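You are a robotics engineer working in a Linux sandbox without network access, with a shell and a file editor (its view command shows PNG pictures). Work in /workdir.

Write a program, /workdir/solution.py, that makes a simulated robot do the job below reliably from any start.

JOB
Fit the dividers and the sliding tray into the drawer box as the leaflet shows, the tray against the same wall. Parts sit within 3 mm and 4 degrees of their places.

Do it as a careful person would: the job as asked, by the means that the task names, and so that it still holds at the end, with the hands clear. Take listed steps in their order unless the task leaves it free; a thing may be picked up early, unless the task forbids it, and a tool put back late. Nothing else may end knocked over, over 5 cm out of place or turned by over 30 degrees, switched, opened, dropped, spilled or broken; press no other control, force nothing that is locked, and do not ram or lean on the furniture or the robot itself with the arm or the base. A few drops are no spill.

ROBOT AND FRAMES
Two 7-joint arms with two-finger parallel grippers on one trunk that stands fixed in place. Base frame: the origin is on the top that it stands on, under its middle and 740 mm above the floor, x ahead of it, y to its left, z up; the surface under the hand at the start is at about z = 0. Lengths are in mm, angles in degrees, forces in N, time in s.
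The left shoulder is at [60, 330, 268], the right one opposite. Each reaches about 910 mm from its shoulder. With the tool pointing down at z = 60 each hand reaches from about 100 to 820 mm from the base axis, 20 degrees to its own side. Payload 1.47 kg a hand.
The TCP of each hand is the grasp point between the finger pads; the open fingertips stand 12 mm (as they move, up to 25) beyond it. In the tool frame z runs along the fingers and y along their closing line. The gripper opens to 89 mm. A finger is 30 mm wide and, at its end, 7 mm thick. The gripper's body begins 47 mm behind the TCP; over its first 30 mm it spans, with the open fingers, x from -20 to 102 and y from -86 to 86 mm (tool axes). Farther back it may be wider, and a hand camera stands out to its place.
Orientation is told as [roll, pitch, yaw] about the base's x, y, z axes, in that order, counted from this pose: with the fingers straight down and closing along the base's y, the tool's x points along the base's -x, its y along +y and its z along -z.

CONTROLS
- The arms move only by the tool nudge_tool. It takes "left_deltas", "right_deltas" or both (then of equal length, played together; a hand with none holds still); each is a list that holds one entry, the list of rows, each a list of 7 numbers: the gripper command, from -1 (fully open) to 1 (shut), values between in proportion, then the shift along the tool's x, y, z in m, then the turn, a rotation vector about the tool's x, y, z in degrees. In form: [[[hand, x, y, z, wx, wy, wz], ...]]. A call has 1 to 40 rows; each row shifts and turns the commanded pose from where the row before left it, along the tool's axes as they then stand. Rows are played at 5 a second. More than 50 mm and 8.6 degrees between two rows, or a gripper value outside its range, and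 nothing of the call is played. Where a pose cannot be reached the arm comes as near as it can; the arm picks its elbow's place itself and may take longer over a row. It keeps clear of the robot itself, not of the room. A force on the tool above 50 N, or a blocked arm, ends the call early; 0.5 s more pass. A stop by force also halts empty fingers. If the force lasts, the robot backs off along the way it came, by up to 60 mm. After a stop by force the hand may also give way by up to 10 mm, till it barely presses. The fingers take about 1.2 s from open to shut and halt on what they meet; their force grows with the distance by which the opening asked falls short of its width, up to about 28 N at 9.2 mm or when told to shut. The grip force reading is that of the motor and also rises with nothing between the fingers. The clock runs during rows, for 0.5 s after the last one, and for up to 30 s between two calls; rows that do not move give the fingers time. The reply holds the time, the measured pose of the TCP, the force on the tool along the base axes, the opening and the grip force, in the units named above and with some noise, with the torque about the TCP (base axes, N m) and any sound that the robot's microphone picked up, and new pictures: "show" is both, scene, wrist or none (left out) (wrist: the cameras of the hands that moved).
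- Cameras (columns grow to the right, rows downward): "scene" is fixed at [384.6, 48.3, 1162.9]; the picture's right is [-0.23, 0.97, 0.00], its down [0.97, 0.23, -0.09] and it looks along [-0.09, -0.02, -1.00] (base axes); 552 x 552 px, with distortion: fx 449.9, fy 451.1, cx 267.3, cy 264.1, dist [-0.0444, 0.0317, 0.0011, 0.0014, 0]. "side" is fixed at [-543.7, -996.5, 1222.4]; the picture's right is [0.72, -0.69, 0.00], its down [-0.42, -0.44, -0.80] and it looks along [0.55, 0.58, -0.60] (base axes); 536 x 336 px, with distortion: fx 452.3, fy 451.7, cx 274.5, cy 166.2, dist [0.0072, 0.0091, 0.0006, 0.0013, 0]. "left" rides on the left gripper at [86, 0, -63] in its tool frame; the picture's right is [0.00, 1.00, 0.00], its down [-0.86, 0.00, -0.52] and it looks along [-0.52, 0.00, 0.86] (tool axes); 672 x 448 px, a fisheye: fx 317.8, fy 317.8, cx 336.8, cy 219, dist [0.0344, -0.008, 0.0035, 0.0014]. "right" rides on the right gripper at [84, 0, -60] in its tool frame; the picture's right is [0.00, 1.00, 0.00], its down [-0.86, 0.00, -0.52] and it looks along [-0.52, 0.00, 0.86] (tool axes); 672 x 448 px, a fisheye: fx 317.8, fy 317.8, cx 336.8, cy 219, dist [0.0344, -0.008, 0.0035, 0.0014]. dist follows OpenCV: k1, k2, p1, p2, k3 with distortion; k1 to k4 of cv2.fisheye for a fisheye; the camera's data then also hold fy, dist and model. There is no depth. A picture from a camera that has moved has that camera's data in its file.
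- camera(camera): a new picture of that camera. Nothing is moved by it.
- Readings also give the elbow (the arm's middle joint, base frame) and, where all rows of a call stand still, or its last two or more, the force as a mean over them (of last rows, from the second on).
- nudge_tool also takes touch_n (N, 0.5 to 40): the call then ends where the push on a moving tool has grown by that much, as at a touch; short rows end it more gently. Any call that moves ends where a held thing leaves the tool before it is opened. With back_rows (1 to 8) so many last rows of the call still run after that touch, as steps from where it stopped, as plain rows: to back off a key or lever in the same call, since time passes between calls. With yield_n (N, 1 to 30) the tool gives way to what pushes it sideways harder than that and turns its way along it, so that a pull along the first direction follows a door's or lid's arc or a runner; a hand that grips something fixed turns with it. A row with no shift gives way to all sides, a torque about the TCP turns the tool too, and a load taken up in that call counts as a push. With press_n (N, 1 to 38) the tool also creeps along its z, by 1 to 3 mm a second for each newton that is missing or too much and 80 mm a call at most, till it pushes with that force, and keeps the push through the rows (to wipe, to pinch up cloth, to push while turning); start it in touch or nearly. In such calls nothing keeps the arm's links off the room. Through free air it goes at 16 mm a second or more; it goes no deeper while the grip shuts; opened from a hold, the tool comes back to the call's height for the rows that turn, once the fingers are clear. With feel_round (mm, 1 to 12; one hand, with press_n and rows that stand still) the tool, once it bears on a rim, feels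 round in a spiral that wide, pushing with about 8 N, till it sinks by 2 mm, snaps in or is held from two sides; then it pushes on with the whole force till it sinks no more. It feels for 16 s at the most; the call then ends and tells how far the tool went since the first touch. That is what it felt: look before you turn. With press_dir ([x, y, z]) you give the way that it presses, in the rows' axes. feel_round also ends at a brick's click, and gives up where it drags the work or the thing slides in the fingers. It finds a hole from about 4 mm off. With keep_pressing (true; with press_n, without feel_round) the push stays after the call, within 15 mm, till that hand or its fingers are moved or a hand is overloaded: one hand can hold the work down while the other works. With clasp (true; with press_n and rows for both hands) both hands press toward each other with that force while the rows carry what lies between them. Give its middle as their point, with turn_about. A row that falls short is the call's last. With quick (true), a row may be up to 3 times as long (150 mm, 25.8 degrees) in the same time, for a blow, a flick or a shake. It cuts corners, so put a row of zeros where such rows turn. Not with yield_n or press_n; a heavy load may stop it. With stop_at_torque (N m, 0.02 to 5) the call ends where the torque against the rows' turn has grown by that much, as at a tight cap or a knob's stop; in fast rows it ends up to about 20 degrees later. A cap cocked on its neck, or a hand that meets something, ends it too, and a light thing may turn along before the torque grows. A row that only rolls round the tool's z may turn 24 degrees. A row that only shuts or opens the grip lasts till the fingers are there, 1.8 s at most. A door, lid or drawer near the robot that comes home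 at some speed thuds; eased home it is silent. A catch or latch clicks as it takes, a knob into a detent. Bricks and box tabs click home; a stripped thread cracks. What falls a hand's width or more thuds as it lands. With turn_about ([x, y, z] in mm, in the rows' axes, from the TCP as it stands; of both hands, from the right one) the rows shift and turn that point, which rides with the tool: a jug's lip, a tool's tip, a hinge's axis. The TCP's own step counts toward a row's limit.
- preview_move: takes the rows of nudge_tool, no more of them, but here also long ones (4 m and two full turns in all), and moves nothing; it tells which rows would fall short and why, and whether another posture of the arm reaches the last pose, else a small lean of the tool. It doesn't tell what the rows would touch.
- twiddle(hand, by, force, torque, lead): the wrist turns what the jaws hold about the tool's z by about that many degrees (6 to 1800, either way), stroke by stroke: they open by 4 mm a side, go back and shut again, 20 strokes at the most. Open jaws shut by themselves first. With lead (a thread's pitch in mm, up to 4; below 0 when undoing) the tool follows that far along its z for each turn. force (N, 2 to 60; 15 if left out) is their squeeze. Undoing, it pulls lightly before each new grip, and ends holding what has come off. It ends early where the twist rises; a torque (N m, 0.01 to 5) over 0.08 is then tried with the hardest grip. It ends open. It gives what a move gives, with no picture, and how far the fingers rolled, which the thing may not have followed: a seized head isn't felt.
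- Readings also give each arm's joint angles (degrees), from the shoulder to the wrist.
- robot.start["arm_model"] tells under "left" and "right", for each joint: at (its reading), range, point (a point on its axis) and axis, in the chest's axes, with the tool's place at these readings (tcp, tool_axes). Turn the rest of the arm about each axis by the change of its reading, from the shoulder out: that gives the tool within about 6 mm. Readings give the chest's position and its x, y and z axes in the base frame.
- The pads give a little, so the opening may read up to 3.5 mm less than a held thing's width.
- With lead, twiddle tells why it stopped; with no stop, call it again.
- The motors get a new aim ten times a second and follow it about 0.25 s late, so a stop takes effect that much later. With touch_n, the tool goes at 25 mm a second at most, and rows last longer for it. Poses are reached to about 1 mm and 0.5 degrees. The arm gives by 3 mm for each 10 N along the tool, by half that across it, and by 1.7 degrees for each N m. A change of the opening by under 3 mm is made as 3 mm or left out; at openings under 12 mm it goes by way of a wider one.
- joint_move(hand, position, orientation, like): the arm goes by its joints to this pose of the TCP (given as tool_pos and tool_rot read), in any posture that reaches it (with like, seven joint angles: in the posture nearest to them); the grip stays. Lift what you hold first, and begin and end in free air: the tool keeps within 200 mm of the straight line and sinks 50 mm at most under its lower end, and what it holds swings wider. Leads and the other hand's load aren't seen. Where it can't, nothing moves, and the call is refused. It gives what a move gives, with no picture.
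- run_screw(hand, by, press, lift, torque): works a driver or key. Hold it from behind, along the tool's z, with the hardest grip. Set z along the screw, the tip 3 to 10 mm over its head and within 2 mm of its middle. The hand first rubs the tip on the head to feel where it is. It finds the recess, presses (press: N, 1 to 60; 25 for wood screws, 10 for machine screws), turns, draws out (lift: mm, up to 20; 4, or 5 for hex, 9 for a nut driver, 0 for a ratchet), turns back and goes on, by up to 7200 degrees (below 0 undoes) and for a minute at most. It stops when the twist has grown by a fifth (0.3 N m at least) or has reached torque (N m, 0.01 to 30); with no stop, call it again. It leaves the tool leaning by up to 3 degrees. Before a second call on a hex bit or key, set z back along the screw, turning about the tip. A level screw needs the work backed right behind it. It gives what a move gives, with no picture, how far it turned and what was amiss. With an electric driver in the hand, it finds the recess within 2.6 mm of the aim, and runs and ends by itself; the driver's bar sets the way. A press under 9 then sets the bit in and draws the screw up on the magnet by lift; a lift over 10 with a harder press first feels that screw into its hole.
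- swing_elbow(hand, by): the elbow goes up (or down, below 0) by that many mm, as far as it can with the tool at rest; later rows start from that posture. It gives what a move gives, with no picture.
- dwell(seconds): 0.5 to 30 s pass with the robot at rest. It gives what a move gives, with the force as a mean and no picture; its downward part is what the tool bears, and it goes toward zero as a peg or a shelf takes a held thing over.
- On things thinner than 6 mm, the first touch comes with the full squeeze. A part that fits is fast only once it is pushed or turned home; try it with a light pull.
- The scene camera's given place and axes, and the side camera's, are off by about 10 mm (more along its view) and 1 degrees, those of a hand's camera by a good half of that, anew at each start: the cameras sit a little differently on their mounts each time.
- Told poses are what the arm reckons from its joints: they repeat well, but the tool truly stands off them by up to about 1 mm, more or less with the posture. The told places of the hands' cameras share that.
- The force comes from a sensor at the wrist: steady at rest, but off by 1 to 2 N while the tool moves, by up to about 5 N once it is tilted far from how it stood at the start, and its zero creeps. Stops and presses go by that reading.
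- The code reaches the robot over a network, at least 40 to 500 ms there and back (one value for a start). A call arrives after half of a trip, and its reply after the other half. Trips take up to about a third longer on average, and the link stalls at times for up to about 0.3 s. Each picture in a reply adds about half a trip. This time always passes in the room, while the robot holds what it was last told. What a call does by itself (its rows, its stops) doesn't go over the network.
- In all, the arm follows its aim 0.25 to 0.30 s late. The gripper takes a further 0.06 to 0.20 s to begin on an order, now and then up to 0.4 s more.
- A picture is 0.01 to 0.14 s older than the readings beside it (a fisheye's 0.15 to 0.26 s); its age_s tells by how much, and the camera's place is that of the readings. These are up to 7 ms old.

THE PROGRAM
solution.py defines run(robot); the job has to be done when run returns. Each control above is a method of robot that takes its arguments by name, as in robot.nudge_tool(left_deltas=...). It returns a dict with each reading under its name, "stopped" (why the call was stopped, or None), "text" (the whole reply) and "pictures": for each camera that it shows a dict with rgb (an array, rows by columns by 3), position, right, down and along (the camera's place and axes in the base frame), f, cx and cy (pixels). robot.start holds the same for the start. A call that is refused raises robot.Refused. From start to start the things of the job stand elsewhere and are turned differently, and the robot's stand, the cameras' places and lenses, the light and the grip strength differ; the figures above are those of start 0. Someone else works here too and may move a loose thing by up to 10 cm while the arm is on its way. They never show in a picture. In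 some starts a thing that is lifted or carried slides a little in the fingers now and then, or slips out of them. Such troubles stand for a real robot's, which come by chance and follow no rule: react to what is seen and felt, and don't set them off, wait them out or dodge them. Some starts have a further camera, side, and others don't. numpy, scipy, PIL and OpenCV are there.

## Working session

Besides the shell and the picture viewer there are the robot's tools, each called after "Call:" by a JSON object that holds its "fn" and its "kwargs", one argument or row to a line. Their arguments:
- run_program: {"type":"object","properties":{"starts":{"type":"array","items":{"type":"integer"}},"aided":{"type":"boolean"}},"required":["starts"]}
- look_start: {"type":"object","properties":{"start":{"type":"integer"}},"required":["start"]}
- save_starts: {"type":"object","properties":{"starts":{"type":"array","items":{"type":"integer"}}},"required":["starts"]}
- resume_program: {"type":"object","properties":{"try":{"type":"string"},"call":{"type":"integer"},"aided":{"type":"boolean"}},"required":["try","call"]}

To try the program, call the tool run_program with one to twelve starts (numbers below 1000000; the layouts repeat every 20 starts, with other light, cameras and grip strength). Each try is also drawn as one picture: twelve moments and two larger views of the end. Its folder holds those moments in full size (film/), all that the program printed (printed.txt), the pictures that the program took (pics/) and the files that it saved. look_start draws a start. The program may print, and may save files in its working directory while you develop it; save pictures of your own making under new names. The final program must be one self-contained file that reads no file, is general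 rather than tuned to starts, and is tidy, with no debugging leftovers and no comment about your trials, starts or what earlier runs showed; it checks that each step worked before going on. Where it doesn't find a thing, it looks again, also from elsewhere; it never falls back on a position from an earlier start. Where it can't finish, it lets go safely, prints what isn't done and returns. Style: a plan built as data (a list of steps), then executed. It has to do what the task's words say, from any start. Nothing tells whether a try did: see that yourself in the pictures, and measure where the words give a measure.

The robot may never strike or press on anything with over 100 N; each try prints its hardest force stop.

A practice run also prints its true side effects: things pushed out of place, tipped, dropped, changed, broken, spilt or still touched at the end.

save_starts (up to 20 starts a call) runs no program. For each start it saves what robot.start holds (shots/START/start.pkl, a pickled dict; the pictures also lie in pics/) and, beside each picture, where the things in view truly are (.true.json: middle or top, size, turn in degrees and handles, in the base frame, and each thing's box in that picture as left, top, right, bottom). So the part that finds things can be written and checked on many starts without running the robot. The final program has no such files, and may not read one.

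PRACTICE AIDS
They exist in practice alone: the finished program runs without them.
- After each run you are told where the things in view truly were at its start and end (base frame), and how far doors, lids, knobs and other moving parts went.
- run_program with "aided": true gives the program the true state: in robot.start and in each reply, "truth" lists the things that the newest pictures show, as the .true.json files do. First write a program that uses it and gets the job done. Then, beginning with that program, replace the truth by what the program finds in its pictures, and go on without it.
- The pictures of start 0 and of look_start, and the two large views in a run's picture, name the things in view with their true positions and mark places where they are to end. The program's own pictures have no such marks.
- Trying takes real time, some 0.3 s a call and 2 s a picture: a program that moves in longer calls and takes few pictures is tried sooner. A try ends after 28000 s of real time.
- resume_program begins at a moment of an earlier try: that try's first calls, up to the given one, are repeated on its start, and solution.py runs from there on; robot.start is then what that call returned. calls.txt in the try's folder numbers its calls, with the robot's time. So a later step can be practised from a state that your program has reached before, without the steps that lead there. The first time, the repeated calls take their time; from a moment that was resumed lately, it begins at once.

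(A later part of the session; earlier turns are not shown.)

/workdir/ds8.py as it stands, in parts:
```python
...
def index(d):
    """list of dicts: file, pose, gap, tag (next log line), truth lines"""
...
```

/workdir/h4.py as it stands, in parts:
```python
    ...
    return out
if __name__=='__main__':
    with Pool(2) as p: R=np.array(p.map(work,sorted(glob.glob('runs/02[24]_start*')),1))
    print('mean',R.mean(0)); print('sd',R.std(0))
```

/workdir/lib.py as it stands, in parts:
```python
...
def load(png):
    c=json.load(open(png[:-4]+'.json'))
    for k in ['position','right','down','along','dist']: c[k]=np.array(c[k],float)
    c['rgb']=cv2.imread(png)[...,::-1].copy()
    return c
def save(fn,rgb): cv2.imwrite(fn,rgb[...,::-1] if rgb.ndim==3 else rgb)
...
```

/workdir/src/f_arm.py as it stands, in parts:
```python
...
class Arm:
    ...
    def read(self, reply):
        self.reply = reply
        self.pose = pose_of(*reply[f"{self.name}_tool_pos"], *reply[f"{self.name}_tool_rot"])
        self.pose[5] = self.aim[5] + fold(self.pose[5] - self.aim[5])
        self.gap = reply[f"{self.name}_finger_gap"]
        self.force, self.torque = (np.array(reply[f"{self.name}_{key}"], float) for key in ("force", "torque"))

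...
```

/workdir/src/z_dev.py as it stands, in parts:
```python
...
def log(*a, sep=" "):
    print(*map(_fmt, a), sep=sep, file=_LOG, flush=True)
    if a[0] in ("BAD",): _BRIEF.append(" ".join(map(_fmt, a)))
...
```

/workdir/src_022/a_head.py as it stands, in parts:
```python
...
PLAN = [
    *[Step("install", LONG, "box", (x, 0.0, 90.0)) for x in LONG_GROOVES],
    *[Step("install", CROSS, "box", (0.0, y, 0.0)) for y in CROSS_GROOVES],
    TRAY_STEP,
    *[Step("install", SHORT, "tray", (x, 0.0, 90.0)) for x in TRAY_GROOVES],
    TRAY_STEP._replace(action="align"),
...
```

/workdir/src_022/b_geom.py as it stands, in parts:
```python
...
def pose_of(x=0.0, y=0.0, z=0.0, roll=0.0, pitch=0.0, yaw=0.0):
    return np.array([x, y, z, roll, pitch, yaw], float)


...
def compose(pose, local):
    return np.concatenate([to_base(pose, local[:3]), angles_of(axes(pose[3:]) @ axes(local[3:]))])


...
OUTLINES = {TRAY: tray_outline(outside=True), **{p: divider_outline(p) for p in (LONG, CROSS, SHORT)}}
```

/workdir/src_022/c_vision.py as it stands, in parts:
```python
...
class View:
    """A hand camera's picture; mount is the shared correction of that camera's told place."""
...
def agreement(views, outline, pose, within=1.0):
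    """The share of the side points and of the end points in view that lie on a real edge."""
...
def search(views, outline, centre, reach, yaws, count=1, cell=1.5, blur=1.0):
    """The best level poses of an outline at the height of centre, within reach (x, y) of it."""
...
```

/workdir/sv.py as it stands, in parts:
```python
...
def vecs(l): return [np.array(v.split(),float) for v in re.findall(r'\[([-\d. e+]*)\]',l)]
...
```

```bash
cd /workdir && ls runs/024_start211 runs/024_start211/film | head -40; cat runs/024_start211/printed.txt | tail -20; grep -n "^host\|^calibrated\|^close\|^held\|^TRAY" runs/024_start211/log.txt | cut -c1-170
```

```text
runs/024_start211:
calls.txt
film
film.png
log.txt
pics
printed.txt
solution.py

runs/024_start211/film:
00_0s.png
01_38s.png
02_63s.png
03_102s.png
04_146s.png
05_194s.png
06_276s.png
07_343s.png
08_479s.png
09_663s.png
10_736s.png
11_849s.png
Trouble: the sliding tray would not go in
Done: each part was felt or seen to be in its place.

clock 849.2
18:calibrated [382.18  24.12 104.     0.     0.    -0.06] 0.93 0.96 [-2.    0.76 -1.01 -0.51 -0.64 -0.13]
40:close [371.07 293.15  57.     0.     0.   179.88] 1.00 1.00 [-0.65 -0.15  0.    0.    0.   -0.03]
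44:held [371.07 292.64  57.     0.     0.   179.7 ] 1.00 0.00 [ 0.   -0.51  0.    0.    0.   -0.18] [ 0.04  0.85 -3.4  -0.2  -0.2   0.1 ]
48:host box [381.97  24.17 104.13   0.     0.    -0.08] 0.86 0.94 [-0.21  0.06  0.13  0.    0.   -0.02]
130:close [371.52 400.88  57.     0.     0.   179.89] 1.00 1.00 [-0.3  -0.41  0.    0.    0.    0.1 ]
134:held [371.52 399.93  57.     0.     0.   180.  ] 1.00 0.00 [ 0.   -0.95  0.    0.    0.    0.12] [-0.02  0.77 -2.6   0.1  -0.1   0.  ]
138:host box [382.77  24.56 103.99   0.     0.    -0.04] 0.84 0.99 [ 0.8   0.38 -0.01  0.    0.    0.04]
223:close [371.76 257.2   57.     0.     0.   179.82] 1.00 0.50 [-0.32 -0.19  0.    0.    0.   -0.1 ]
227:held [371.76 256.38  57.     0.     0.   179.89] 0.97 0.00 [ 0.   -0.82  0.    0.    0.    0.07] [ 0.73  0.82 -6.2  -0.    0.1  -0.11]
231:host box [383.67  24.73 104.09   0.     0.    -0.07] 0.99 0.90 [ 0.9   0.18  0.09  0.    0.   -0.04]
288:close [372.04 329.24  57.     0.     0.   179.9 ] 0.89 1.00 [ 0.21 -0.34  0.    0.    0.    0.07]
292:held [372.04 329.23  57.     0.     0.   179.82] 1.00 0.00 [ 0.   -0.01  0.    0.    0.   -0.08] [ 0.36  0.56 -3.5  -0.1  -0.   -0.18]
296:host box [383.47  25.19 104.03   0.     0.    -0.03] 1.00 0.96 [-0.19  0.45  0.03  0.    0.    0.04]
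339:close [371.8  365.12  57.     0.     0.   179.88] 0.93 0.50 [ 1.01 -0.48  0.    0.    0.    0.05]
343:held [371.8  364.4   57.     0.     0.   179.86] 1.00 0.00 [ 0.   -0.72  0.    0.    0.   -0.02] [ 0.2   0.7  -3.1  -0.1  -0.   -0.04]
347:host box [383.29  25.51 103.79   0.     0.    -0.01] 1.00 0.95 [-0.19  0.32 -0.21  0.    0.    0.02]
410:close [371.77 221.25  57.     0.     0.   179.9 ] 0.85 0.50 [-0.35 -0.31  0.    0.    0.    0.04]
414:held [371.77 220.58  57.     0.     0.   179.99] 1.00 0.00 [ 0.   -0.67  0.    0.    0.    0.08] [  0.55   0.49 -15.1   -0.1   -0.1   -0.11]
418:host box [382.91  25.67 103.82   0.     0.    -0.06] 1.00 0.96 [-0.38  0.16 -0.18  0.    0.   -0.05]
467:calibrated [382.57  25.79 104.01   0.     0.    -0.12] 0.99 0.99 [ 0.15  0.2  -0.68 -0.48 -0.09  0.14]
484:close [ 371.76 -220.25   48.08    0.      0.    179.85] 0.88 0.85 [ 0.08 -0.42  0.08  0.    0.    0.04]
488:held [ 371.76 -220.23   48.      0.      0.    179.48] 0.88 0.00 [ 0.    0.02  0.    0.    0.   -0.37] [  0.59 -48.07  -0.6    0.     0.    -0.22]
492:host box [382.6   25.73 104.18   0.     0.    -0.09] 1.00 1.00 [ 0.03 -0.06  0.18  0.    0.    0.03]
584:host box [382.27  25.88 104.35   0.     0.    -0.06] 1.00 1.00 [-0.32  0.15  0.35  0.    0.    0.03]
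616:host box [382.41  25.91 104.17   0.     0.    -0.15] 1.00 1.00 [ 0.14  0.03  0.17  0.    0.   -0.08]
617:host tray [382.83 113.83 101.3    0.     0.    -0.14] 1.00 1.00 [ 0.19 -0.08  0.3   0.    0.    0.01]
618:TRAY [ 0.19 -0.08  0.    0.    0.    0.01]
633:close [ 301.88 -313.31   42.      0.      0.    179.89] 0.95 0.50 [-1.04 -0.72  0.    0.    0.    0.21]
637:held [ 301.88 -313.48   42.      0.      0.    179.86] 1.00 0.00 [ 0.   -0.17  0.    0.    0.   -0.03] [ 0.52 -0.23 -3.6  -0.1  -0.   -0.14]
641:host tray [383.14 113.55 101.38   0.     0.    -0.2 ] 1.00 1.00 [ 0.31 -0.28  0.38  0.    0.   -0.06]
687:close [ 441.69 -313.23   42.      0.      0.    179.78] 1.00 0.50 [-0.58  0.07  0.    0.    0.   -0.08]
691:held [ 441.69 -313.09   42.      0.      0.    179.8 ] 1.00 0.00 [0.   0.14 0.   0.   0.   0.03] [ 0.32  0.1  -3.5   0.1  -0.2  -0.1 ]
695:host tray [383.54 113.65 101.24   0.     0.    -0.18] 1.00 1.00 [0.4  0.1  0.24 0.   0.   0.02]
743:close [ 371.6  -353.28   42.      0.      0.    179.82] 1.00 0.50 [-1.54 -0.5   0.    0.    0.   -0.05]
747:held [ 371.6  -353.47   42.      0.      0.    179.79] 1.00 0.00 [ 0.   -0.19  0.    0.    0.   -0.03] [-0.   -0.03 -2.9  -0.1  -0.   -0.11]
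751:host tray [383.47 113.94 100.87   0.     0.    -0.18] 1.00 1.00 [-0.07  0.29 -0.13  0.    0.   -0.  ]
790:host box [382.48  25.77 104.23   0.     0.    -0.17] 1.00 1.00 [ 0.06 -0.14  0.23  0.    0.   -0.02]
791:host tray [383.86 113.69 101.6    0.     0.    -0.2 ] 1.00 1.00 [ 1.13 -0.08  0.6   0.    0.   -0.03]
792:TRAY [ 1.13 -0.07  0.    0.    0.   -0.03]
```

```bash
cd /workdir && python3 - <<'E'
import glob,numpy as np
from PIL import Image
d='runs/024_start211'
pics=[p for p in sorted(glob.glob(d+'/pics/*.png')) if '/000_' not in p]
k=0;sel=[]
for l in open(d+'/log.txt'):
    if l.startswith('  .') and ' PIC' in l:
        t=float(l.split(' t ')[1].split()[0])
        if 495<t<503: sel.append(pics[k])
        k+=1
print(sel)
Image.fromarray(np.hstack([np.array(Image.open(p).convert('RGB')) for p in sel])).save('tmp/a.png')
E
```

```text
['runs/024_start211/pics/286_right.png', 'runs/024_start211/pics/289_right.png']
```

View /workdir/tmp/a.png

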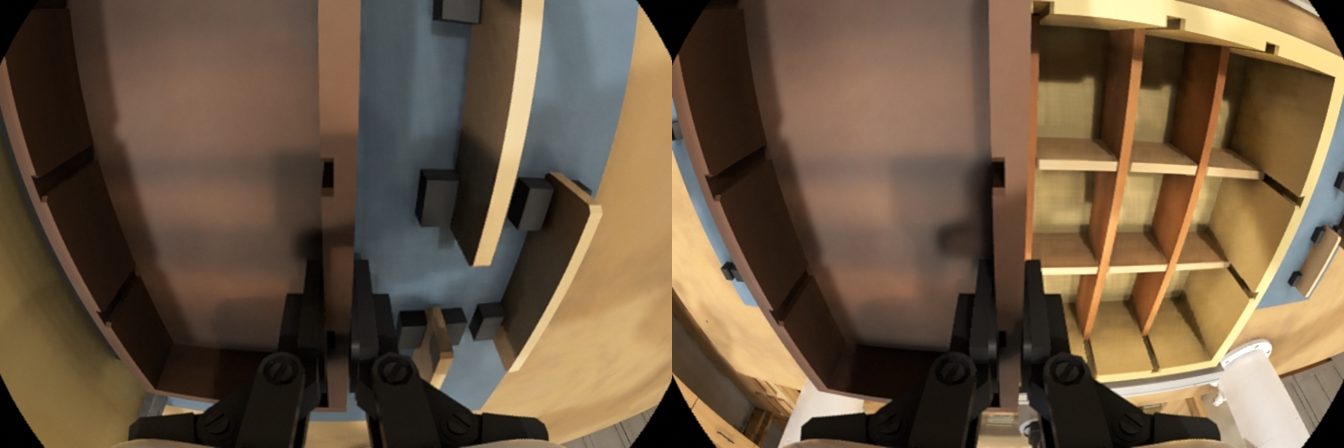

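```bash
cd /workdir && awk '/TROUBLE the sliding/,/^sunk/' runs/024_start211/log.txt | cut -c1-200 | uniq | head -40
```

```text
TROUBLE the sliding tray would not go in
  . r [383.24  62.06 264.     0.08   0.06 180.1 ] err [-0.24 -1.16 -0.2   0.12 -0.26 -0.  ] f [ 0.2  0.3 -1.6] [-0.14  0.09  0.  ] gap 8.00 t 559.60  
  . r [ 357.44 -538.3   264.      0.      0.    180.13] err [ 0.96 -0.4  -0.7  -0.1  -0.1   0.07] f [ 0.   0.3 -1.6] [-0.12  0.07  0.01] gap 8.00 t 565.30  
  . r [ 357.44 -538.3   106.6     0.      0.    180.13] err [ 0.36  0.5  -0.8  -0.1  -0.1   0.07] f [ 0.1  0.  -1.4] [-0.07  0.07  0.  ] gap 8.00 t 567.10  
  . r [ 357.44 -538.3     6.6     0.      0.    180.13] err [ 1.56  0.2  29.8  -0.2  -0.1   0.07] f [-0.3  0.1  1.3] [-0.02  0.27 -0.02] gap 8.00 t 571.00  stopped in row 16 (right hand): the force on
set down [  1.56   0.2   -0.2   -0.2   -0.1  360.07]
  . r [ 357.44 -538.3     6.6     0.      0.    180.13] err [ 0.56  0.4  29.8  -0.2   0.    0.07] f [-0.3  0.3 -0.7] [-0.03 -0.09  0.05] gap 8.00 t 572.00  stopped in row 2 (right hand): the force on 
set down [  0.56   0.4   -0.2   -0.2    0.   360.07]
  . r [ 358.  -537.9   38.9   -0.2    0.   180.2] err [ 0.1  0.2 -0.2  0.1 -0.1  0. ] f [ 0.3  0.1 -1.5] [-0.09  0.12  0.  ] gap 8.00 t 573.10  
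  . r [ 358.05 -537.8    38.8    -0.15   -0.05  180.2 ] err [ 0.15  0.1  -0.2   0.05 -0.05  0.  ] f [0.3 0.2 0.2] [-0.04  0.    0.  ] gap 21.60 t 574.90  
  . r [ 358.18 -537.84   78.7    -0.12   -0.07  180.2 ] err [-0.58 -0.26 -0.4   0.02  0.07  0.  ] f [0.3 0.1 0.1] [-0.01  0.01  0.01] gap 21.60 t 576.40  
  . r [ 357.89 -537.97  274.     -0.11   -0.04  180.2 ] err [-0.49 -0.63 -0.2   0.01 -0.06  0.  ] f [ 0.4 -0.3  0.2] [0.04 0.02 0.01] gap 21.60 t 578.90  
  . r [ 442.2  -214.37  274.      0.      0.    179.91] err [ 0.3   0.17 -0.1  -0.1  -0.1  -0.21] f [0.2 0.3 0. ] [-0.03  0.    0.  ] gap 21.60 t 581.80 PIC 
  . r [ 442.   -334.37  274.      0.      0.    179.91] err [ 0.5  -0.73  0.6   0.   -0.1  -0.21] f [0.2 0.2 0.1] [-0.03  0.    0.01] gap 21.60 t 583.70 PIC 
    sliding tray [ 369.99 -361.38   36.19    0.      0.     -0.28] 0.34 0.05 True False
    sliding tray [ 376.44 -263.84   42.64    0.      0.     -0.25] 0.25 0.07 True False
    sliding tray [ 442.16 -264.67   41.36    0.      0.     -0.74] 0.14 0.18 True False
  . r [ 318.2 -577.3  264.     0.     0.    90. ] err [ 0.7  0.  -0.6 -0.2 -0.1  0.2] f [0.3 0.  0.2] [0.01 0.01 0.  ] gap 88.80 t 587.80 PIC 
  . r [ 348.2 -537.7  264.     0.     0.   180. ] err [ 0.8 -0.3 -0.4  0.1 -0.1  0. ] f [ 0.3 -0.1  0.3] [0.03 0.   0.02] gap 88.80 t 591.30 PIC 
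  . r [ 423.2 -616.9  264.     0.     0.   180. ] err [ 0.8 -0.1  0.   0.1 -0.1  0. ] f [ 0.2  0.1 -0.1] [0.   0.   0.01] gap 88.80 t 593.10 PIC 
  . r [ 423.2 -458.5  264.     0.     0.   180. ] err [ 0.1  0.  -0.5  0.1 -0.1  0. ] f [0.2 0.  0.1] [-0.01  0.    0.01] gap 88.80 t 595.00 PIC 
  . r [ 388.2 -498.1  264.     0.     0.   270. ] err [-0.8  0.5  0.2  0.4  0.2  0. ] f [0.3 0.  0.2] [0.   0.01 0.01] gap 88.80 t 598.60 PIC 
loose 0.78 [ 414.54 -489.99   35.96   -0.01    0.04   -0.  ] lean 0.04
  . r [ 360.  -519.1  194.     0.     0.    90. ] err [-0.1 -0.2  0.9 -0.1 -0.2  0. ] f [0.2 0.1 0.2] [-0.03  0.    0.01] gap 88.80 t 619.50 PIC 
  . r [ 390. -490.  194.    0.    0.  180.] err [ 0.6 -0.1  0.9  0.1  0.   0. ] f [-0.1 -0.1  0.1] [ 0.01 -0.04  0.  ] gap 88.80 t 623.00 PIC 
  . r [ 465.  -548.2  194.     0.     0.   180. ] err [ 0.  -0.1 -0.4  0.1  0.   0. ] f [ 0.   0.3 -0.1] [-0.05 -0.03  0.02] gap 88.80 t 624.80 PIC 
  . r [ 465.  -431.8  194.     0.     0.   180. ] err [ 0.  -0.1  0.6  0.1  0.   0. ] f [0.1 0.  0.2] [-0.01 -0.02  0.01] gap 88.80 t 626.50 PIC 
  . r [ 430.  -460.9  194.     0.     0.   270. ] err [-0.4 -0.1  0.5  0.1  0.   0.2] f [0. 0. 0.] [-0.01 -0.02  0.  ] gap 88.80 t 630.10 PIC 
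LOOSE 0.74 [ 414.45 -489.66   35.84    0.33   -0.53   -0.02] lean 0.63
grip Grip(side='top', hand=array([ 414.43, -537.67,   36.46,   -0.33,    0.53,  179.98]), hold=array([  0.  , -48.  ,  -0.89,   0.  ,   0.  ,   0.  ]), thickness=8.0, opening=24.0, spare=17.0, plain=n
  . r [ 429.8  -460.95  264.      0.05    0.    270.1 ] err [-0.5  -0.05  0.4   0.05  0.    0.1 ] f [ 0.   0.1 -0.1] [-0.02 -0.03  0.  ] gap 32.10 t 647.10  
  . r [ 414.01 -537.93  264.     -0.33    0.53  179.98] err [-0.01 -0.47  0.   -0.17  0.17 -0.08] f [0.  0.3 0.1] [-0.05 -0.02  0.01] gap 23.70 t 650.20  
  . r [ 414.01 -537.93  121.46   -0.33    0.53  179.98] err [-0.21 -0.37  0.54  0.03 -0.13 -0.08] f [0.2 0.  0.3] [-0.02  0.    0.  ] gap 23.70 t 651.70  
  . r [ 414.01 -537.93   81.46   -0.33    0.53  179.98] err [-0.21 -0.27 -0.26  0.13 -0.03  0.02] f [ 0.2 -0.1  0.3] [0.01 0.   0.  ] gap 23.70 t 654.20  
  . r [ 414.01 -537.93   81.46   -0.33    0.53  179.98] err [-0.11 -0.27 -0.06  0.13 -0.03  0.02] f [0.2 0.  0.2] [0.   0.01 0.  ] gap 23.70 t 655.30  
  . r [ 414.43 -537.67   36.46   -0.33    0.53  179.98] err [-0.93  0.07  0.74  0.13 -0.03  0.02] f [0.3 0.1 0.3] [-0.02  0.01  0.  ] gap 23.70 t 658.60  
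  . r [ 413.96 -537.63   36.83   -0.27    0.52  179.99] err [-0.36  0.13  0.47  0.07  0.08  0.01] f [0.7 0.1 0.3] [-0.06 -0.2  -0.01] gap 8.00 t 660.40  
taken top [ 0.82 -0.17  0.85  0.13  0.07  0.02] 8.00
  . r [ 413.78 -537.57   87.07   -0.23    0.56  180.  ] err [ 0.02 -0.23  0.23 -0.17 -0.36  0.  ] f [ 0.1  0.2 -1.7] [-0.11 -0.03  0.01] gap 8.00 t 663.30  
  . r [ 413.79 -537.68  171.74   -0.32    0.38  180.  ] err [ 0.01 -0.22  0.06 -0.18  0.12  0.  ] f [ 0.2 -0.2 -1.2] [-0.07 -0.01  0.  ] gap 8.00 t 664.60  
```

```bash
cd /workdir && awk '/=== step 6/,/^held/' runs/024_start211/log.txt | grep -v "^  \. .*[0-9]  $" | cut -c1-170 | tail -22;  python3 - <<'E'
import glob,numpy as np
from PIL import Image
d='runs/024_start211'
pics=[p for p in sorted(glob.glob(d+'/pics/*.png')) if '/000_' not in p]
k=0;sel=[]
for l in open(d+'/log.txt'):
    if l.startswith('  .') and ' PIC' in l:
        t=float(l.split(' t ')[1].split()[0])
        if t<496: sel.append(pics[k])
        k+=1
sel=sel[-4:]
print(sel)
I=[np.array(Image.open(p).convert('RGB')) for p in sel]
Image.fromarray(np.vstack([np.hstack(I[:2]),np.hstack(I[2:])])).save('tmp/a.png')
E
```

```text
  . r [347.98  90.71 234.     0.     0.   269.94] err [ 0.92 -0.11  0.2   0.   -0.1   0.26] f [0.4 0.3 0. ] [-0.04  0.03 -0.01] gap 88.80 t 472.50 PIC 
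sighting [382.56  27.45 102.15   0.44  -0.05   0.04] 1.00 0.97
  . r [382.84 -39.33 214.     0.     0.    89.94] err [-0.94  0.63 -1.    0.1  -0.3  -0.14] f [0.2 0.4 0. ] [-0.05  0.01  0.  ] gap 88.80 t 478.70 PIC 
sighting [382.14  24.56 102.05  -0.44   0.15   0.12] 1.00 0.96
calibrated [382.57  25.79 104.01   0.     0.    -0.12] 0.99 0.99 [ 0.15  0.2  -0.68 -0.48 -0.09  0.14]
  . r [ 442.07 -214.34  274.      0.      0.    179.88] err [ 0.53  0.74  0.3   0.   -0.1   0.22] f [0.2 0.3 0. ] [-0.04 -0.01  0.01] gap 88.80 t 483.90 PIC 
  . r [ 441.82 -334.34  274.      0.      0.    179.88] err [-0.32  0.14  0.4   0.   -0.1   0.12] f [0.1 0.2 0. ] [-0.03 -0.02  0.01] gap 88.80 t 485.90 PIC 
    sliding tray [ 371.68 -219.83   47.95    0.      0.     -0.19] 0.97 0.75 True False
    sliding tray [ 443.81 -220.06   47.74    0.      0.     -0.24] 0.66 0.22 True True
    sliding tray [ 308.   -219.55   47.87    0.      0.     -0.24] 0.72 0.04 True True
    tray divider [ 442.25 -312.91   42.44    0.      0.     -0.21] 1.00 1.00 True False
    tray divider [ 372.46 -352.55   42.65    0.      0.     -0.12] 1.00 1.00 True False
    tray divider [ 302.64 -312.48   42.31    0.      0.     -0.23] 1.00 0.83 True False
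    tray divider [ 320.62 -171.02   46.48    0.      0.     -0.38] 0.80 0.56 False False
    tray divider [ 441.79 -171.47   46.42    0.      0.     -0.11] 0.72 0.50 False False
    tray divider [ 364.18 -171.13   46.23    0.      0.     -0.08] 0.74 0.42 False False
    tray divider [ 377.83 -268.04   47.17    0.      0.      0.06] 0.74 0.33 False False
    tray divider [ 441.7  -268.18   46.65    0.      0.      0.02] 0.65 0.50 False False
  . r [ 394.08 -267.85  103.      0.      0.    179.81] err [ 0.52 -0.55 -0.1   0.    0.   -0.11] f [0.4 0.4 0. ] [-0.05  0.03  0.  ] gap 21.60 t 490.40 PIC 
close [ 371.76 -220.25   48.08    0.      0.    179.85] 0.88 0.85 [ 0.08 -0.42  0.08  0.    0.    0.04]
  . r [ 371.76 -268.26   48.7     0.      0.    179.76] err [ 0.34 -0.04 -0.1   0.    0.   -0.06] f [0.4 0.2 0.1] [-0.03 -0.07  0.04] gap 8.00 t 495.80 PIC 
held [ 371.76 -220.23   48.      0.      0.    179.48] 0.88 0.00 [ 0.    0.02  0.    0.    0.   -0.37] [  0.59 -48.07  -0.6    0.     0.    -0.22]
['runs/024_start211/pics/280_right.png', 'runs/024_start211/pics/281_right.png', 'runs/024_start211/pics/283_right.png', 'runs/024_start211/pics/286_right.png']
```

View /workdir/tmp/a.png

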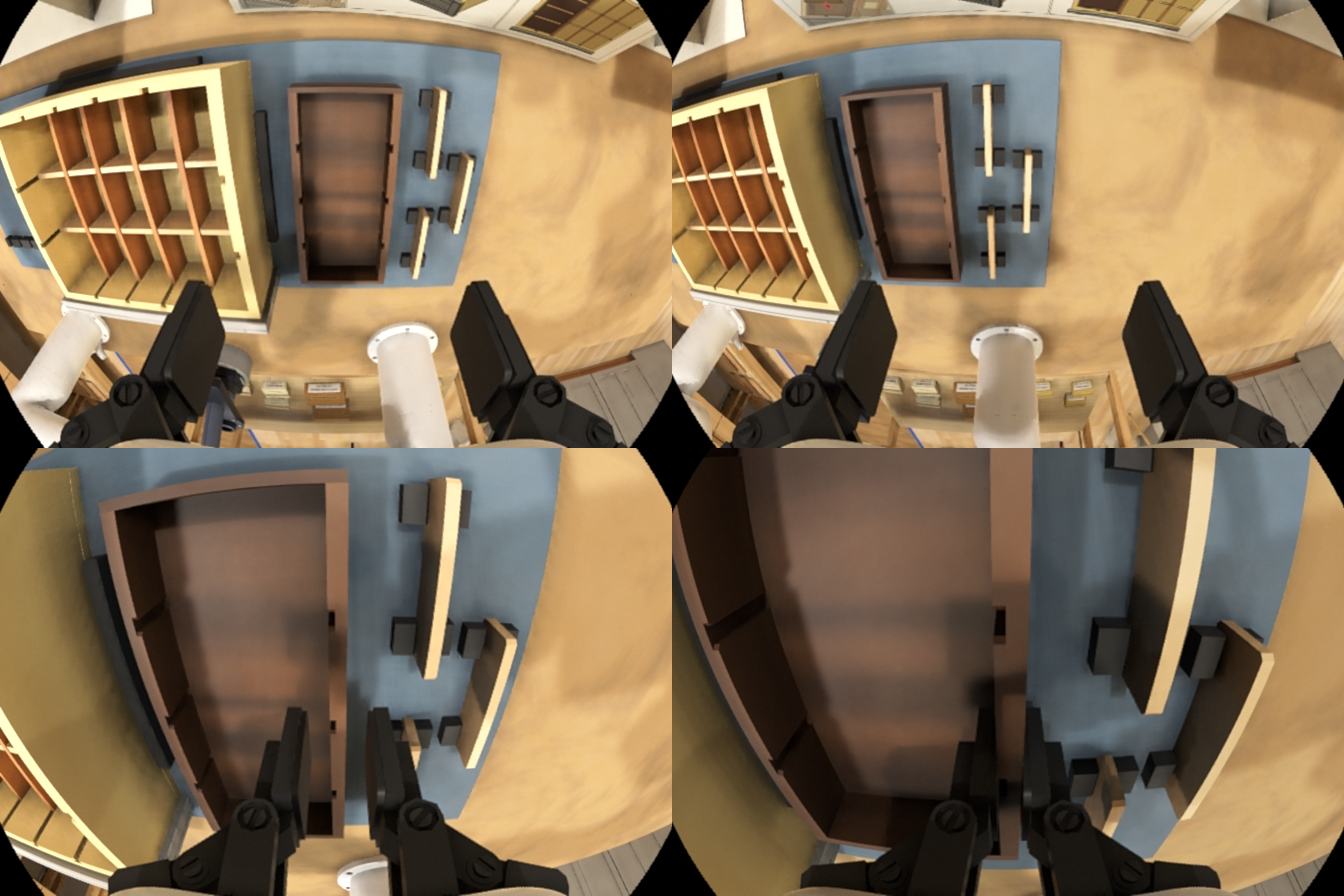

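```bash
cd /workdir && python3 - <<'E'
import glob,re,collections
C=collections.Counter()
for d in sorted(glob.glob('runs/0*_start*')):
    try: L=open(d+'/log.txt').read().split('\n')
    except: continue
    step=None;o=[]
    for l in L:
        if l.startswith('=== step'): step=int(l.split()[2])
        if l.startswith('held') and step==6:
            m=re.search(r'\] ([\d.]+) ([\d.]+)',l)
            if m: o.append(m.groups())
        if l.startswith('TROUBLE'):
            C[l[8:60]]+=1
            if any(k in l for k in ('no longer','get down','not right')): o.append((step,l[8:]))
    if o: print(d[5:],o)
print(C)
E
```

```text
008_start100 [(6, 'the sliding tray is no longer where it was'), (6, 'the sliding tray is no longer where it was'), (6, 'the sliding tray is no longer where it was'), (6, 'the sliding tray is no longer where it was'), (6, 'the sliding tray is no longer where it was'), (6, 'the sliding tray is no longer where it was')]
008_start101 [(6, 'the sliding tray is no longer where it was'), (6, 'the sliding tray is no longer where it was'), (6, 'the sliding tray is no longer where it was'), (6, 'the sliding tray is no longer where it was'), (6, 'the sliding tray is no longer where it was'), (6, 'the sliding tray is no longer where it was')]
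008_start102 [(6, 'the sliding tray is no longer where it was'), (6, 'the sliding tray is no longer where it was'), (6, 'the sliding tray is no longer where it was'), (6, 'the sliding tray is no longer where it was'), (6, 'the sliding tray is no longer where it was'), (6, 'the sliding tray is no longer where it was')]
008_start104 [(6, 'the sliding tray is no longer where it was'), (6, 'the sliding tray is no longer where it was'), (6, 'the sliding tray is no longer where it was'), (6, 'the sliding tray is no longer where it was'), (6, 'the sliding tray is no longer where it was'), (6, 'the sliding tray is no longer where it was')]
008_start105 [(6, 'the sliding tray is no longer where it was'), (6, 'the sliding tray is no longer where it was'), (6, 'the sliding tray is no longer where it was'), (6, 'the sliding tray is no longer where it was'), (6, 'the sliding tray is no longer where it was'), (6, 'the sliding tray is no longer where it was')]
008_start106 [(6, 'the sliding tray is no longer where it was'), (6, 'the sliding tray is no longer where it was'), (6, 'the sliding tray is no longer where it was'), (6, 'the sliding tray is no longer where it was'), (6, 'the sliding tray is no longer where it was'), (6, 'the sliding tray is no longer where it was')]
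008_start107 [(6, 'the sliding tray is no longer where it was'), (6, 'the sliding tray is no longer where it was'), (6, 'the sliding tray is no longer where it was'), (6, 'the sliding tray is no longer where it was'), (6, 'the sliding tray is no longer where it was'), (6, 'the sliding tray is no longer where it was')]
008_start108 [(3, 'the cross divider is no longer where it was'), (6, 'the sliding tray is no longer where it was'), (6, 'the sliding tray is no longer where it was'), (6, 'the sliding tray is no longer where it was'), (6, 'the sliding tray is no longer where it was'), (6, 'the sliding tray is no longer where it was'), (6, 'the sliding tray is no longer where it was')]
008_start109 [(6, 'the sliding tray is no longer where it was'), (6, 'the sliding tray is no longer where it was'), (6, 'the sliding tray is no longer where it was'), (6, 'the sliding tray is no longer where it was'), (6, 'the sliding tray is no longer where it was'), (6, 'the sliding tray is no longer where it was')]
008_start110 [(6, 'the sliding tray is no longer where it was'), (6, 'the sliding tray is no longer where it was'), (6, 'the sliding tray is no longer where it was'), (6, 'the sliding tray is no longer where it was'), (6, 'the sliding tray is no longer where it was'), (6, 'the sliding tray is no longer where it was')]
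011_start105 [('0.57', '0.00')]
011_start109 [('0.98', '0.00')]
011_start110 [('0.98', '0.50'), ('0.98', '0.50'), (6, 'the sliding tray is no longer where it was'), ('0.97', '0.50')]
012_start112 [('0.97', '0.00')]
012_start115 [('0.97', '0.00')]
012_start117 [('0.95', '0.00')]
012_start119 [('0.98', '0.00')]
012_start120 [('0.99', '0.00')]
012_start121 [('0.99', '0.00')]
012_start122 [('0.99', '0.00')]
012_start123 [('0.98', '0.00')]
013_start112 [('0.96', '0.00')]
013_start113 [('0.99', '0.00')]
013_start115 [('0.99', '0.00')]
013_start117 [('0.96', '0.00')]
013_start119 [('0.99', '0.00')]
013_start120 [('0.98', '0.00')]
013_start123 [('0.96', '0.00')]
013_start124 [('0.99', '0.00')]
013_start125 [('0.93', '0.00')]
013_start126 [('0.94', '0.00')]
013_start127 [('0.97', '0.00')]
013_start128 [('1.00', '0.00')]
022_start164 [('0.99', '0.00')]
022_start165 [('0.99', '0.00')]
022_start166 [('0.97', '0.00')]
022_start167 [('0.94', '0.00')]
022_start168 [('0.98', '0.00')]
022_start169 [('0.97', '0.00')]
022_start171 [('0.98', '0.00')]
022_start172 [(6, 'the sliding tray is no longer where it was'), ('0.99', '0.00')]
022_start173 [('0.99', '0.00')]
024_start200 [('0.77', '0.00')]
024_start201 [('0.97', '0.00')]
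024_start202 [('0.98', '0.00')]
024_start203 [('0.99', '0.00')]
024_start204 [('0.97', '0.00')]
024_start205 [('0.97', '0.00')]
024_start206 [('0.98', '0.00')]
024_start207 [('0.85', '0.00')]
024_start209 [('0.99', '0.00')]
024_start210 [('0.97', '0.00')]
024_start211 [('0.88', '0.00')]
Counter({'the part slipped out of the fingers': 91, 'the sliding tray is no longer where it was': 62, 'no cross divider was found': 41, 'the cross divider could not be got hold of': 30, 'the fingers landed on something at the cross divider': 21, 'no long divider was found': 17, 'the box is not where it was': 11, 'the long divider could not be got hold of': 10, 'the long divider would not go in': 9, 'no tray divider was found': 7, 'no sliding tray was found': 6, 'the cross divider does not go down': 5, 'the tray divider would not go in': 4, 'the left hand was stopped': 2, 'the right hand was stopped': 2, 'there is no room to get hold of the tray divider': 2, 'there is no room to get hold of the cross divider': 2, 'the cross divider would not go in': 1, 'the cross divider is no longer where it was': 1, 'the fingers landed on something at the sliding tray': 1, 'the long divider does not go down': 1, 'the sliding tray would not go in': 1})
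```

```bash
cd /workdir && for d in 022_start172 008_start108 011_start110; do echo $d; grep -n "no longer" -B22 runs/$d/log.txt | grep -v "tray divider \[" | cut -c1-170 | head -24 | tail -14; grep -n "no longer" -A22 runs/$d/log.txt | grep -v "^[0-9]*-  \. "| cut -c1-170 | head -8; done
```

```text
022_start172
413-sighting [377.55 -23.86 107.2    0.33   0.09  -0.1 ] 1.00 1.00
414-  . r [380.13 -90.81 214.     0.     0.    90.2 ] err [-0.63  0.01 -0.7   0.   -0.1   0.2 ] f [0.2 0.1 0.2] [-0.02  0.04  0.  ] gap 88.80 t 427.30 PIC 
415-sighting [380.61 -26.28 107.46  -0.42  -0.04  -0.  ] 1.00 1.00
416-calibrated [379.21 -25.14 104.01   0.     0.    -0.  ] 1.00 0.95 [ 1.08 -2.24  3.79 -0.37  0.1   0.01]
417-  . r [379.82 -90.8  274.     0.    -0.05  90.3 ] err [-0.32  0.1  -0.5  -0.1  -0.05  0.1 ] f [0.3 0.5 0.2] [-0.07  0.05  0.  ] gap 88.80 t 429.20  
418-  . r [ 439.2  -265.14  274.      0.      0.    180.  ] err [-0.2  -0.46 -0.6  -0.1  -0.2   0.  ] f [0.2 0.3 0.2] [-0.04  0.04  0.  ] gap 88.80 t 432.90 PIC 
419-  . r [ 439.19 -385.14  274.      0.      0.    180.  ] err [-0.19  0.04  0.1   0.   -0.1  -0.2 ] f [0.2 0.3 0.1] [-0.05  0.03  0.  ] gap 88.80 t 434.90 PIC 
420-    sliding tray [ 370.74 -269.85   47.5     0.      0.     -0.12] 0.96 0.77 True False
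421-    sliding tray [ 436.3  -270.03   47.69    0.      0.     -0.15] 0.71 0.14 True True
422-    sliding tray [ 307.01 -269.71   47.58    0.      0.     -0.13] 0.69 0.12 True True
431-  . r [ 393.29 -316.91  194.      0.      0.    179.88] err [-0.49  0.21 -0.2   0.    0.1  -0.08] f [ 0.2 -0.2  0.2] [0.02 0.03 0.  ] gap 21.90 t 438.00  
432-  . r [ 393.29 -316.91  103.      0.      0.    179.88] err [ 0.21 -0.29  0.    0.    0.1  -0.08] f [0.1 0.2 0.1] [-0.04  0.02 -0.01] gap 21.90 t 439.80 PIC 
433-close [ 370.78 -269.05   47.44    0.      0.    177.59] 0.06 0.00 [ 0.04  0.8  -0.56  0.    0.   -2.29]
434:TROUBLE the sliding tray is no longer where it was
434:TROUBLE the sliding tray is no longer where it was
438-    sliding tray [ 315.11 -254.48   47.57    0.      0.     -0.74] 0.94 0.71 True False
439-    sliding tray [ 382.89 -255.33   47.42    0.      0.     -0.73] 0.64 0.04 True True
440-    sliding tray [ 420.6  -351.72   47.69    0.      0.     -0.57] 0.29 0.24 True False
441-    tray divider [ 441.38 -363.02   42.14    0.      0.     -0.21] 1.00 0.75 True False
442-    tray divider [ 371.45 -402.79   42.21    0.      0.     -0.24] 1.00 0.75 True False
443-    tray divider [ 300.86 -362.85   41.55    0.      0.     -0.31] 1.00 0.67 True False
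444-    tray divider [ 385.49 -206.74   46.26    0.      0.     -0.76] 0.77 0.50 False False
008_start108
132-  . l [439.96 385.42 278.     0.     0.   180.18] err [ 0.34  0.08 -0.8   0.2  -0.1   0.02] f [-0.1  0.   0. ] [ 0.01  0.   -0.01] gap 0.00 t 153.70 PIC 
133-    cross divider [369.21 330.    59.78   0.     0.     0.08] 1.00 1.00 0.7940888 False
134-    cross divider [368.7  366.06  59.68   0.     0.     0.13] 1.00 0.75 0.7242965 False
135-    cross divider [370.26 257.9   60.11   0.     0.     0.21] 1.00 0.22 0.71909827 False
136-    cross divider [309.09 257.52  59.65   0.     0.     0.2 ] 0.93 0.33 0.7638743 True
137-    cross divider [305.13 365.85  59.77   0.     0.     0.19] 0.99 0.00 0.7263789 True
138-    cross divider [442.7  258.18  60.15   0.     0.     0.26] 0.73 0.50 0.748943 True
139-    cross divider [444.34 366.23  59.79   0.     0.     0.15] 0.70 0.50 0.77880466 True
140-    cross divider [444.65 330.13  59.74   0.     0.     0.1 ] 0.70 0.33 0.8072534 True
141-  . l [412.26 258.06 198.     0.     0.   180.21] err [ 0.04 -0.26 -0.6   0.   -0.2  -0.01] f [0. 0. 0.] [-0.01  0.02 -0.02] gap 19.90 t 155.90  
142-  . l [412.26 258.06 112.     0.     0.   180.21] err [ 0.14  0.84  0.3  -0.1   0.1   0.09] f [0.  0.1 0. ] [-0.01  0.   -0.01] gap 19.90 t 157.50 PIC 
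143-close [369.87 257.89  57.     0.     0.   180.1 ] 0.93 0.33 [-0.39 -0.01  0.    0.    0.   -0.11]
144:TROUBLE the cross divider is no longer where it was
--
144:TROUBLE the cross divider is no longer where it was
148-    cross divider [368.5  330.23  59.12   0.     0.     0.05] 1.00 0.83 0.80597514 False
149-    cross divider [367.78 366.4   59.     0.     0.     0.03] 1.00 0.67 0.722825 False
150-    cross divider [444.18 330.29  59.05   0.     0.     0.06] 0.70 1.00 0.816591 True
151-    cross divider [368.82 257.96  59.48   0.     0.     0.13] 1.00 0.33 0.72340214 False
152-    cross divider [304.92 257.73  59.1    0.     0.     0.07] 0.84 0.44 0.7529192 True
153-    cross divider [300.58 366.37  58.83   0.     0.     0.03] 0.84 0.33 0.7516187 True
154-    cross divider [439.39 258.16  59.53   0.     0.     0.2 ] 0.75 0.33 0.73143864 True
011_start110
606-  . r [ 371.99 -318.8   164.79    0.      0.18  179.95] err [ 0.31 -0.4   0.21  0.4  -0.08  0.05] f [ 0.1  0.2 -1.8] [-0.12  0.02 -0.01] gap 8.00 t 601.40  
607-  . r [ 371.99 -318.8    70.79    0.      0.18  179.95] err [0.11 0.3  1.21 0.1  0.12 0.05] f [ 0.2  0.2 -1.6] [-0.11  0.03  0.  ] gap 8.00 t 603.20  
608-  . r [ 372.04 -318.65   48.39    0.05    0.24  179.98] err [-0.04  0.25  0.71 -0.05  0.06 -0.08] f [ 0.7  0.  -1.4] [-0.04  0.08  0.02] gap 8.00 t 605.30  
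609-  . r [ 372.02 -318.52   48.75    0.03    0.27  179.94] err [-0.12  0.12  0.35 -0.03  0.03 -0.04] f [0.5 0.  0. ] [-0.01  0.08  0.  ] gap 15.50 t 607.10  
610-  . r [ 371.96 -318.46  274.      0.01    0.28  179.92] err [ 0.74 -0.04  0.2  -0.01  0.22  0.08] f [0.2 0.2 0.2] [-0.03  0.03 -0.01] gap 15.50 t 609.00  
611-  . r [ 441.83 -265.42  274.      0.      0.    180.1 ] err [ 0.97  0.02 -0.5  -0.3  -0.2  -0.1 ] f [ 0.4  0.1 -0.1] [-0.03  0.06 -0.01] gap 15.50 t 610.80 PIC 
612-  . r [ 442.03 -385.42  274.      0.      0.    180.1 ] err [-0.03 -0.18 -0.3   0.1  -0.2   0.  ] f [0.3 0.1 0.2] [-0.02  0.05  0.  ] gap 15.50 t 612.90 PIC 
613-    sliding tray [ 371.59 -270.18   47.55    0.      0.      0.03] 0.99 0.84 0.8304536 False
614-    sliding tray [ 446.31 -270.04   47.16    0.      0.      0.11] 0.64 0.28 0.8300379 True
615-    sliding tray [ 371.08 -314.04   45.07    0.      0.     -0.19] 0.20 0.59 0.86877006 False
616-  . r [ 388.39 -315.92  194.      0.      0.    180.03] err [-0.39  0.12 -0.3   0.3  -0.2   0.07] f [0.4 0.2 0. ] [-0.02  0.06  0.  ] gap 21.60 t 614.70  
617-  . r [ 388.39 -315.92  103.      0.      0.    180.03] err [ 0.81 -0.08 -0.4  -0.2  -0.1   0.07] f [ 0.2  0.1 -0.2] [-0.02  0.05 -0.01] gap 21.60 t 616.50 PIC 
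618-close [ 371.46 -270.66   48.      0.      0.    180.  ] 0.46 0.87 [-0.13 -0.48  0.    0.    0.   -0.03]
619:TROUBLE the sliding tray is no longer where it was
619:TROUBLE the sliding tray is no longer where it was
623-    sliding tray [ 371.63 -270.31   47.11    0.      0.      0.03] 1.00 0.89 0.8325546 False
624-    sliding tray [ 446.12 -270.19   46.53    0.      0.      0.05] 0.64 0.30 0.83071876 True
625-    sliding tray [ 398.14 -174.53   48.18    0.      0.      0.02] 0.51 0.25 0.88068515 False
628-close [ 371.47 -270.61   48.      0.      0.    180.01] 0.89 0.87 [-0.16 -0.3   0.    0.    0.   -0.02]
632-held [ 371.47 -270.31   48.      0.      0.    180.04] 0.97 0.50 [0.   0.29 0.   0.   0.   0.03] [  0.13 -48.09  -0.6    0.     0.     0.04]
635-TRUE held sliding tray [  0.33 -48.1  -18.45] hold [  0.13 -48.09  -0.6    0.     0.     0.04] -90.00 0
636-TRUE host drawer box [371.0, -26.0, 62.0] -90.00
```

```bash
cd /workdir && cat > h5.py <<'E'
from sv import *
import sys
from multiprocessing import Pool
cv2.setNumThreads(1)
def work(d):
    pics=[p for p in sorted(glob.glob(d+'/pics/*.png')) if '/000_' not in p]; k=0; mount={}; out=[]
    for l in open(d+'/log.txt'):
        w=l.split()
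        if l.startswith('  .') and ' PIC' in l:
            v=vecs(l); arm=w[1]; last=(pics[k],v[0]+v[1],float(w[w.index('gap')+1])); k+=1
        elif l.startswith('=== step'): step=int(w[2])
        elif l.startswith('calibrated'): mount[arm]=vecs(l)[1]
        elif l.startswith('held') and step==6:
            part=PLAN[step].part; pose=vecs(l)[0]
            view=View(lib.load(last[0]),mount[arm],last[1],last[2])
            S=np.array([agreement([view],OUTLINES[part],compose(pose,pose_of(dx)),2.0) for dx in range(-100,101,1)])
            sc=S[:,0]+S[:,1]/2
            i=sc.argmax()
            out.append('%s step %d nominal %s best dx %d %s  maxend %d %s'%(d[5:],step,S[100],i-100,S[i],S[:,1].argmax()-100,S[S[:,1].argmax()]))
    return '\n'.join(out)
if __name__=='__main__':
    with Pool(2) as p: print('\n'.join(p.map(work,sorted(glob.glob('runs/02[24]_start*')),1)))
E
time python3 h5.py
```

```text
022_start164 step 6 nominal [0.99 0.  ] best dx -66 [0.95 0.2 ]  maxend -66 [0.95 0.2 ]
022_start165 step 6 nominal [1. 0.] best dx 5 [0.96 0.4 ]  maxend -80 [0.92 0.4 ]
022_start166 step 6 nominal [0.98 0.  ] best dx 5 [0.95 0.5 ]  maxend 5 [0.95 0.5 ]
022_start167 step 6 nominal [0.96 0.  ] best dx -61 [0.99 0.67]  maxend -61 [0.99 0.67]
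022_start168 step 6 nominal [0.99 0.  ] best dx -62 [0.96 0.4 ]  maxend 8 [0.91 0.5 ]
022_start169 step 6 nominal [0.99 0.  ] best dx 6 [0.95 0.75]  maxend 6 [0.95 0.75]

022_start171 step 6 nominal [0.98 0.  ] best dx -63 [0.94 1.  ]  maxend -63 [0.94 1.  ]
022_start172 step 6 nominal [0.99 0.  ] best dx -64 [0.95 0.33]  maxend 23 [0.9 0.4]
022_start173 step 6 nominal [0.99 0.  ] best dx -66 [0.95 0.33]  maxend -66 [0.95 0.33]
024_start200 step 6 nominal [0.78 0.  ] best dx -61 [0.79 0.5 ]  maxend -61 [0.79 0.5 ]
024_start201 step 6 nominal [0.97 0.  ] best dx 23 [0.93 0.29]  maxend 23 [0.93 0.29]
024_start202 step 6 nominal [0.98 0.  ] best dx -62 [0.97 0.29]  maxend 23 [0.91 0.35]
024_start203 step 6 nominal [1. 0.] best dx -57 [1.  0.2]  maxend -64 [0.96 0.25]
024_start204 step 6 nominal [0.97 0.  ] best dx -63 [0.96 0.33]  maxend -63 [0.96 0.33]
024_start205 step 6 nominal [0.99 0.  ] best dx -48 [0.92 0.5 ]  maxend -49 [0.9 0.5]
024_start206 step 6 nominal [0.99 0.  ] best dx -61 [0.99 0.4 ]  maxend 8 [0.91 0.5 ]
024_start207 step 6 nominal [0.89 0.  ] best dx 100 [0.92 0.15]  maxend -79 [0.81 0.25]

024_start209 step 6 nominal [0.99 0.  ] best dx 23 [0.9  0.27]  maxend 23 [0.9  0.27]
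024_start210 step 6 nominal [0.97 0.  ] best dx 15 [0.92 0.5 ]  maxend 15 [0.92 0.5 ]
024_start211 step 6 nominal [0.89 0.  ] best dx -58 [0.93 1.  ]  maxend -59 [0.9 1. ]
real	0m5.847s
user	0m9.232s
sys	0m0.301s
```

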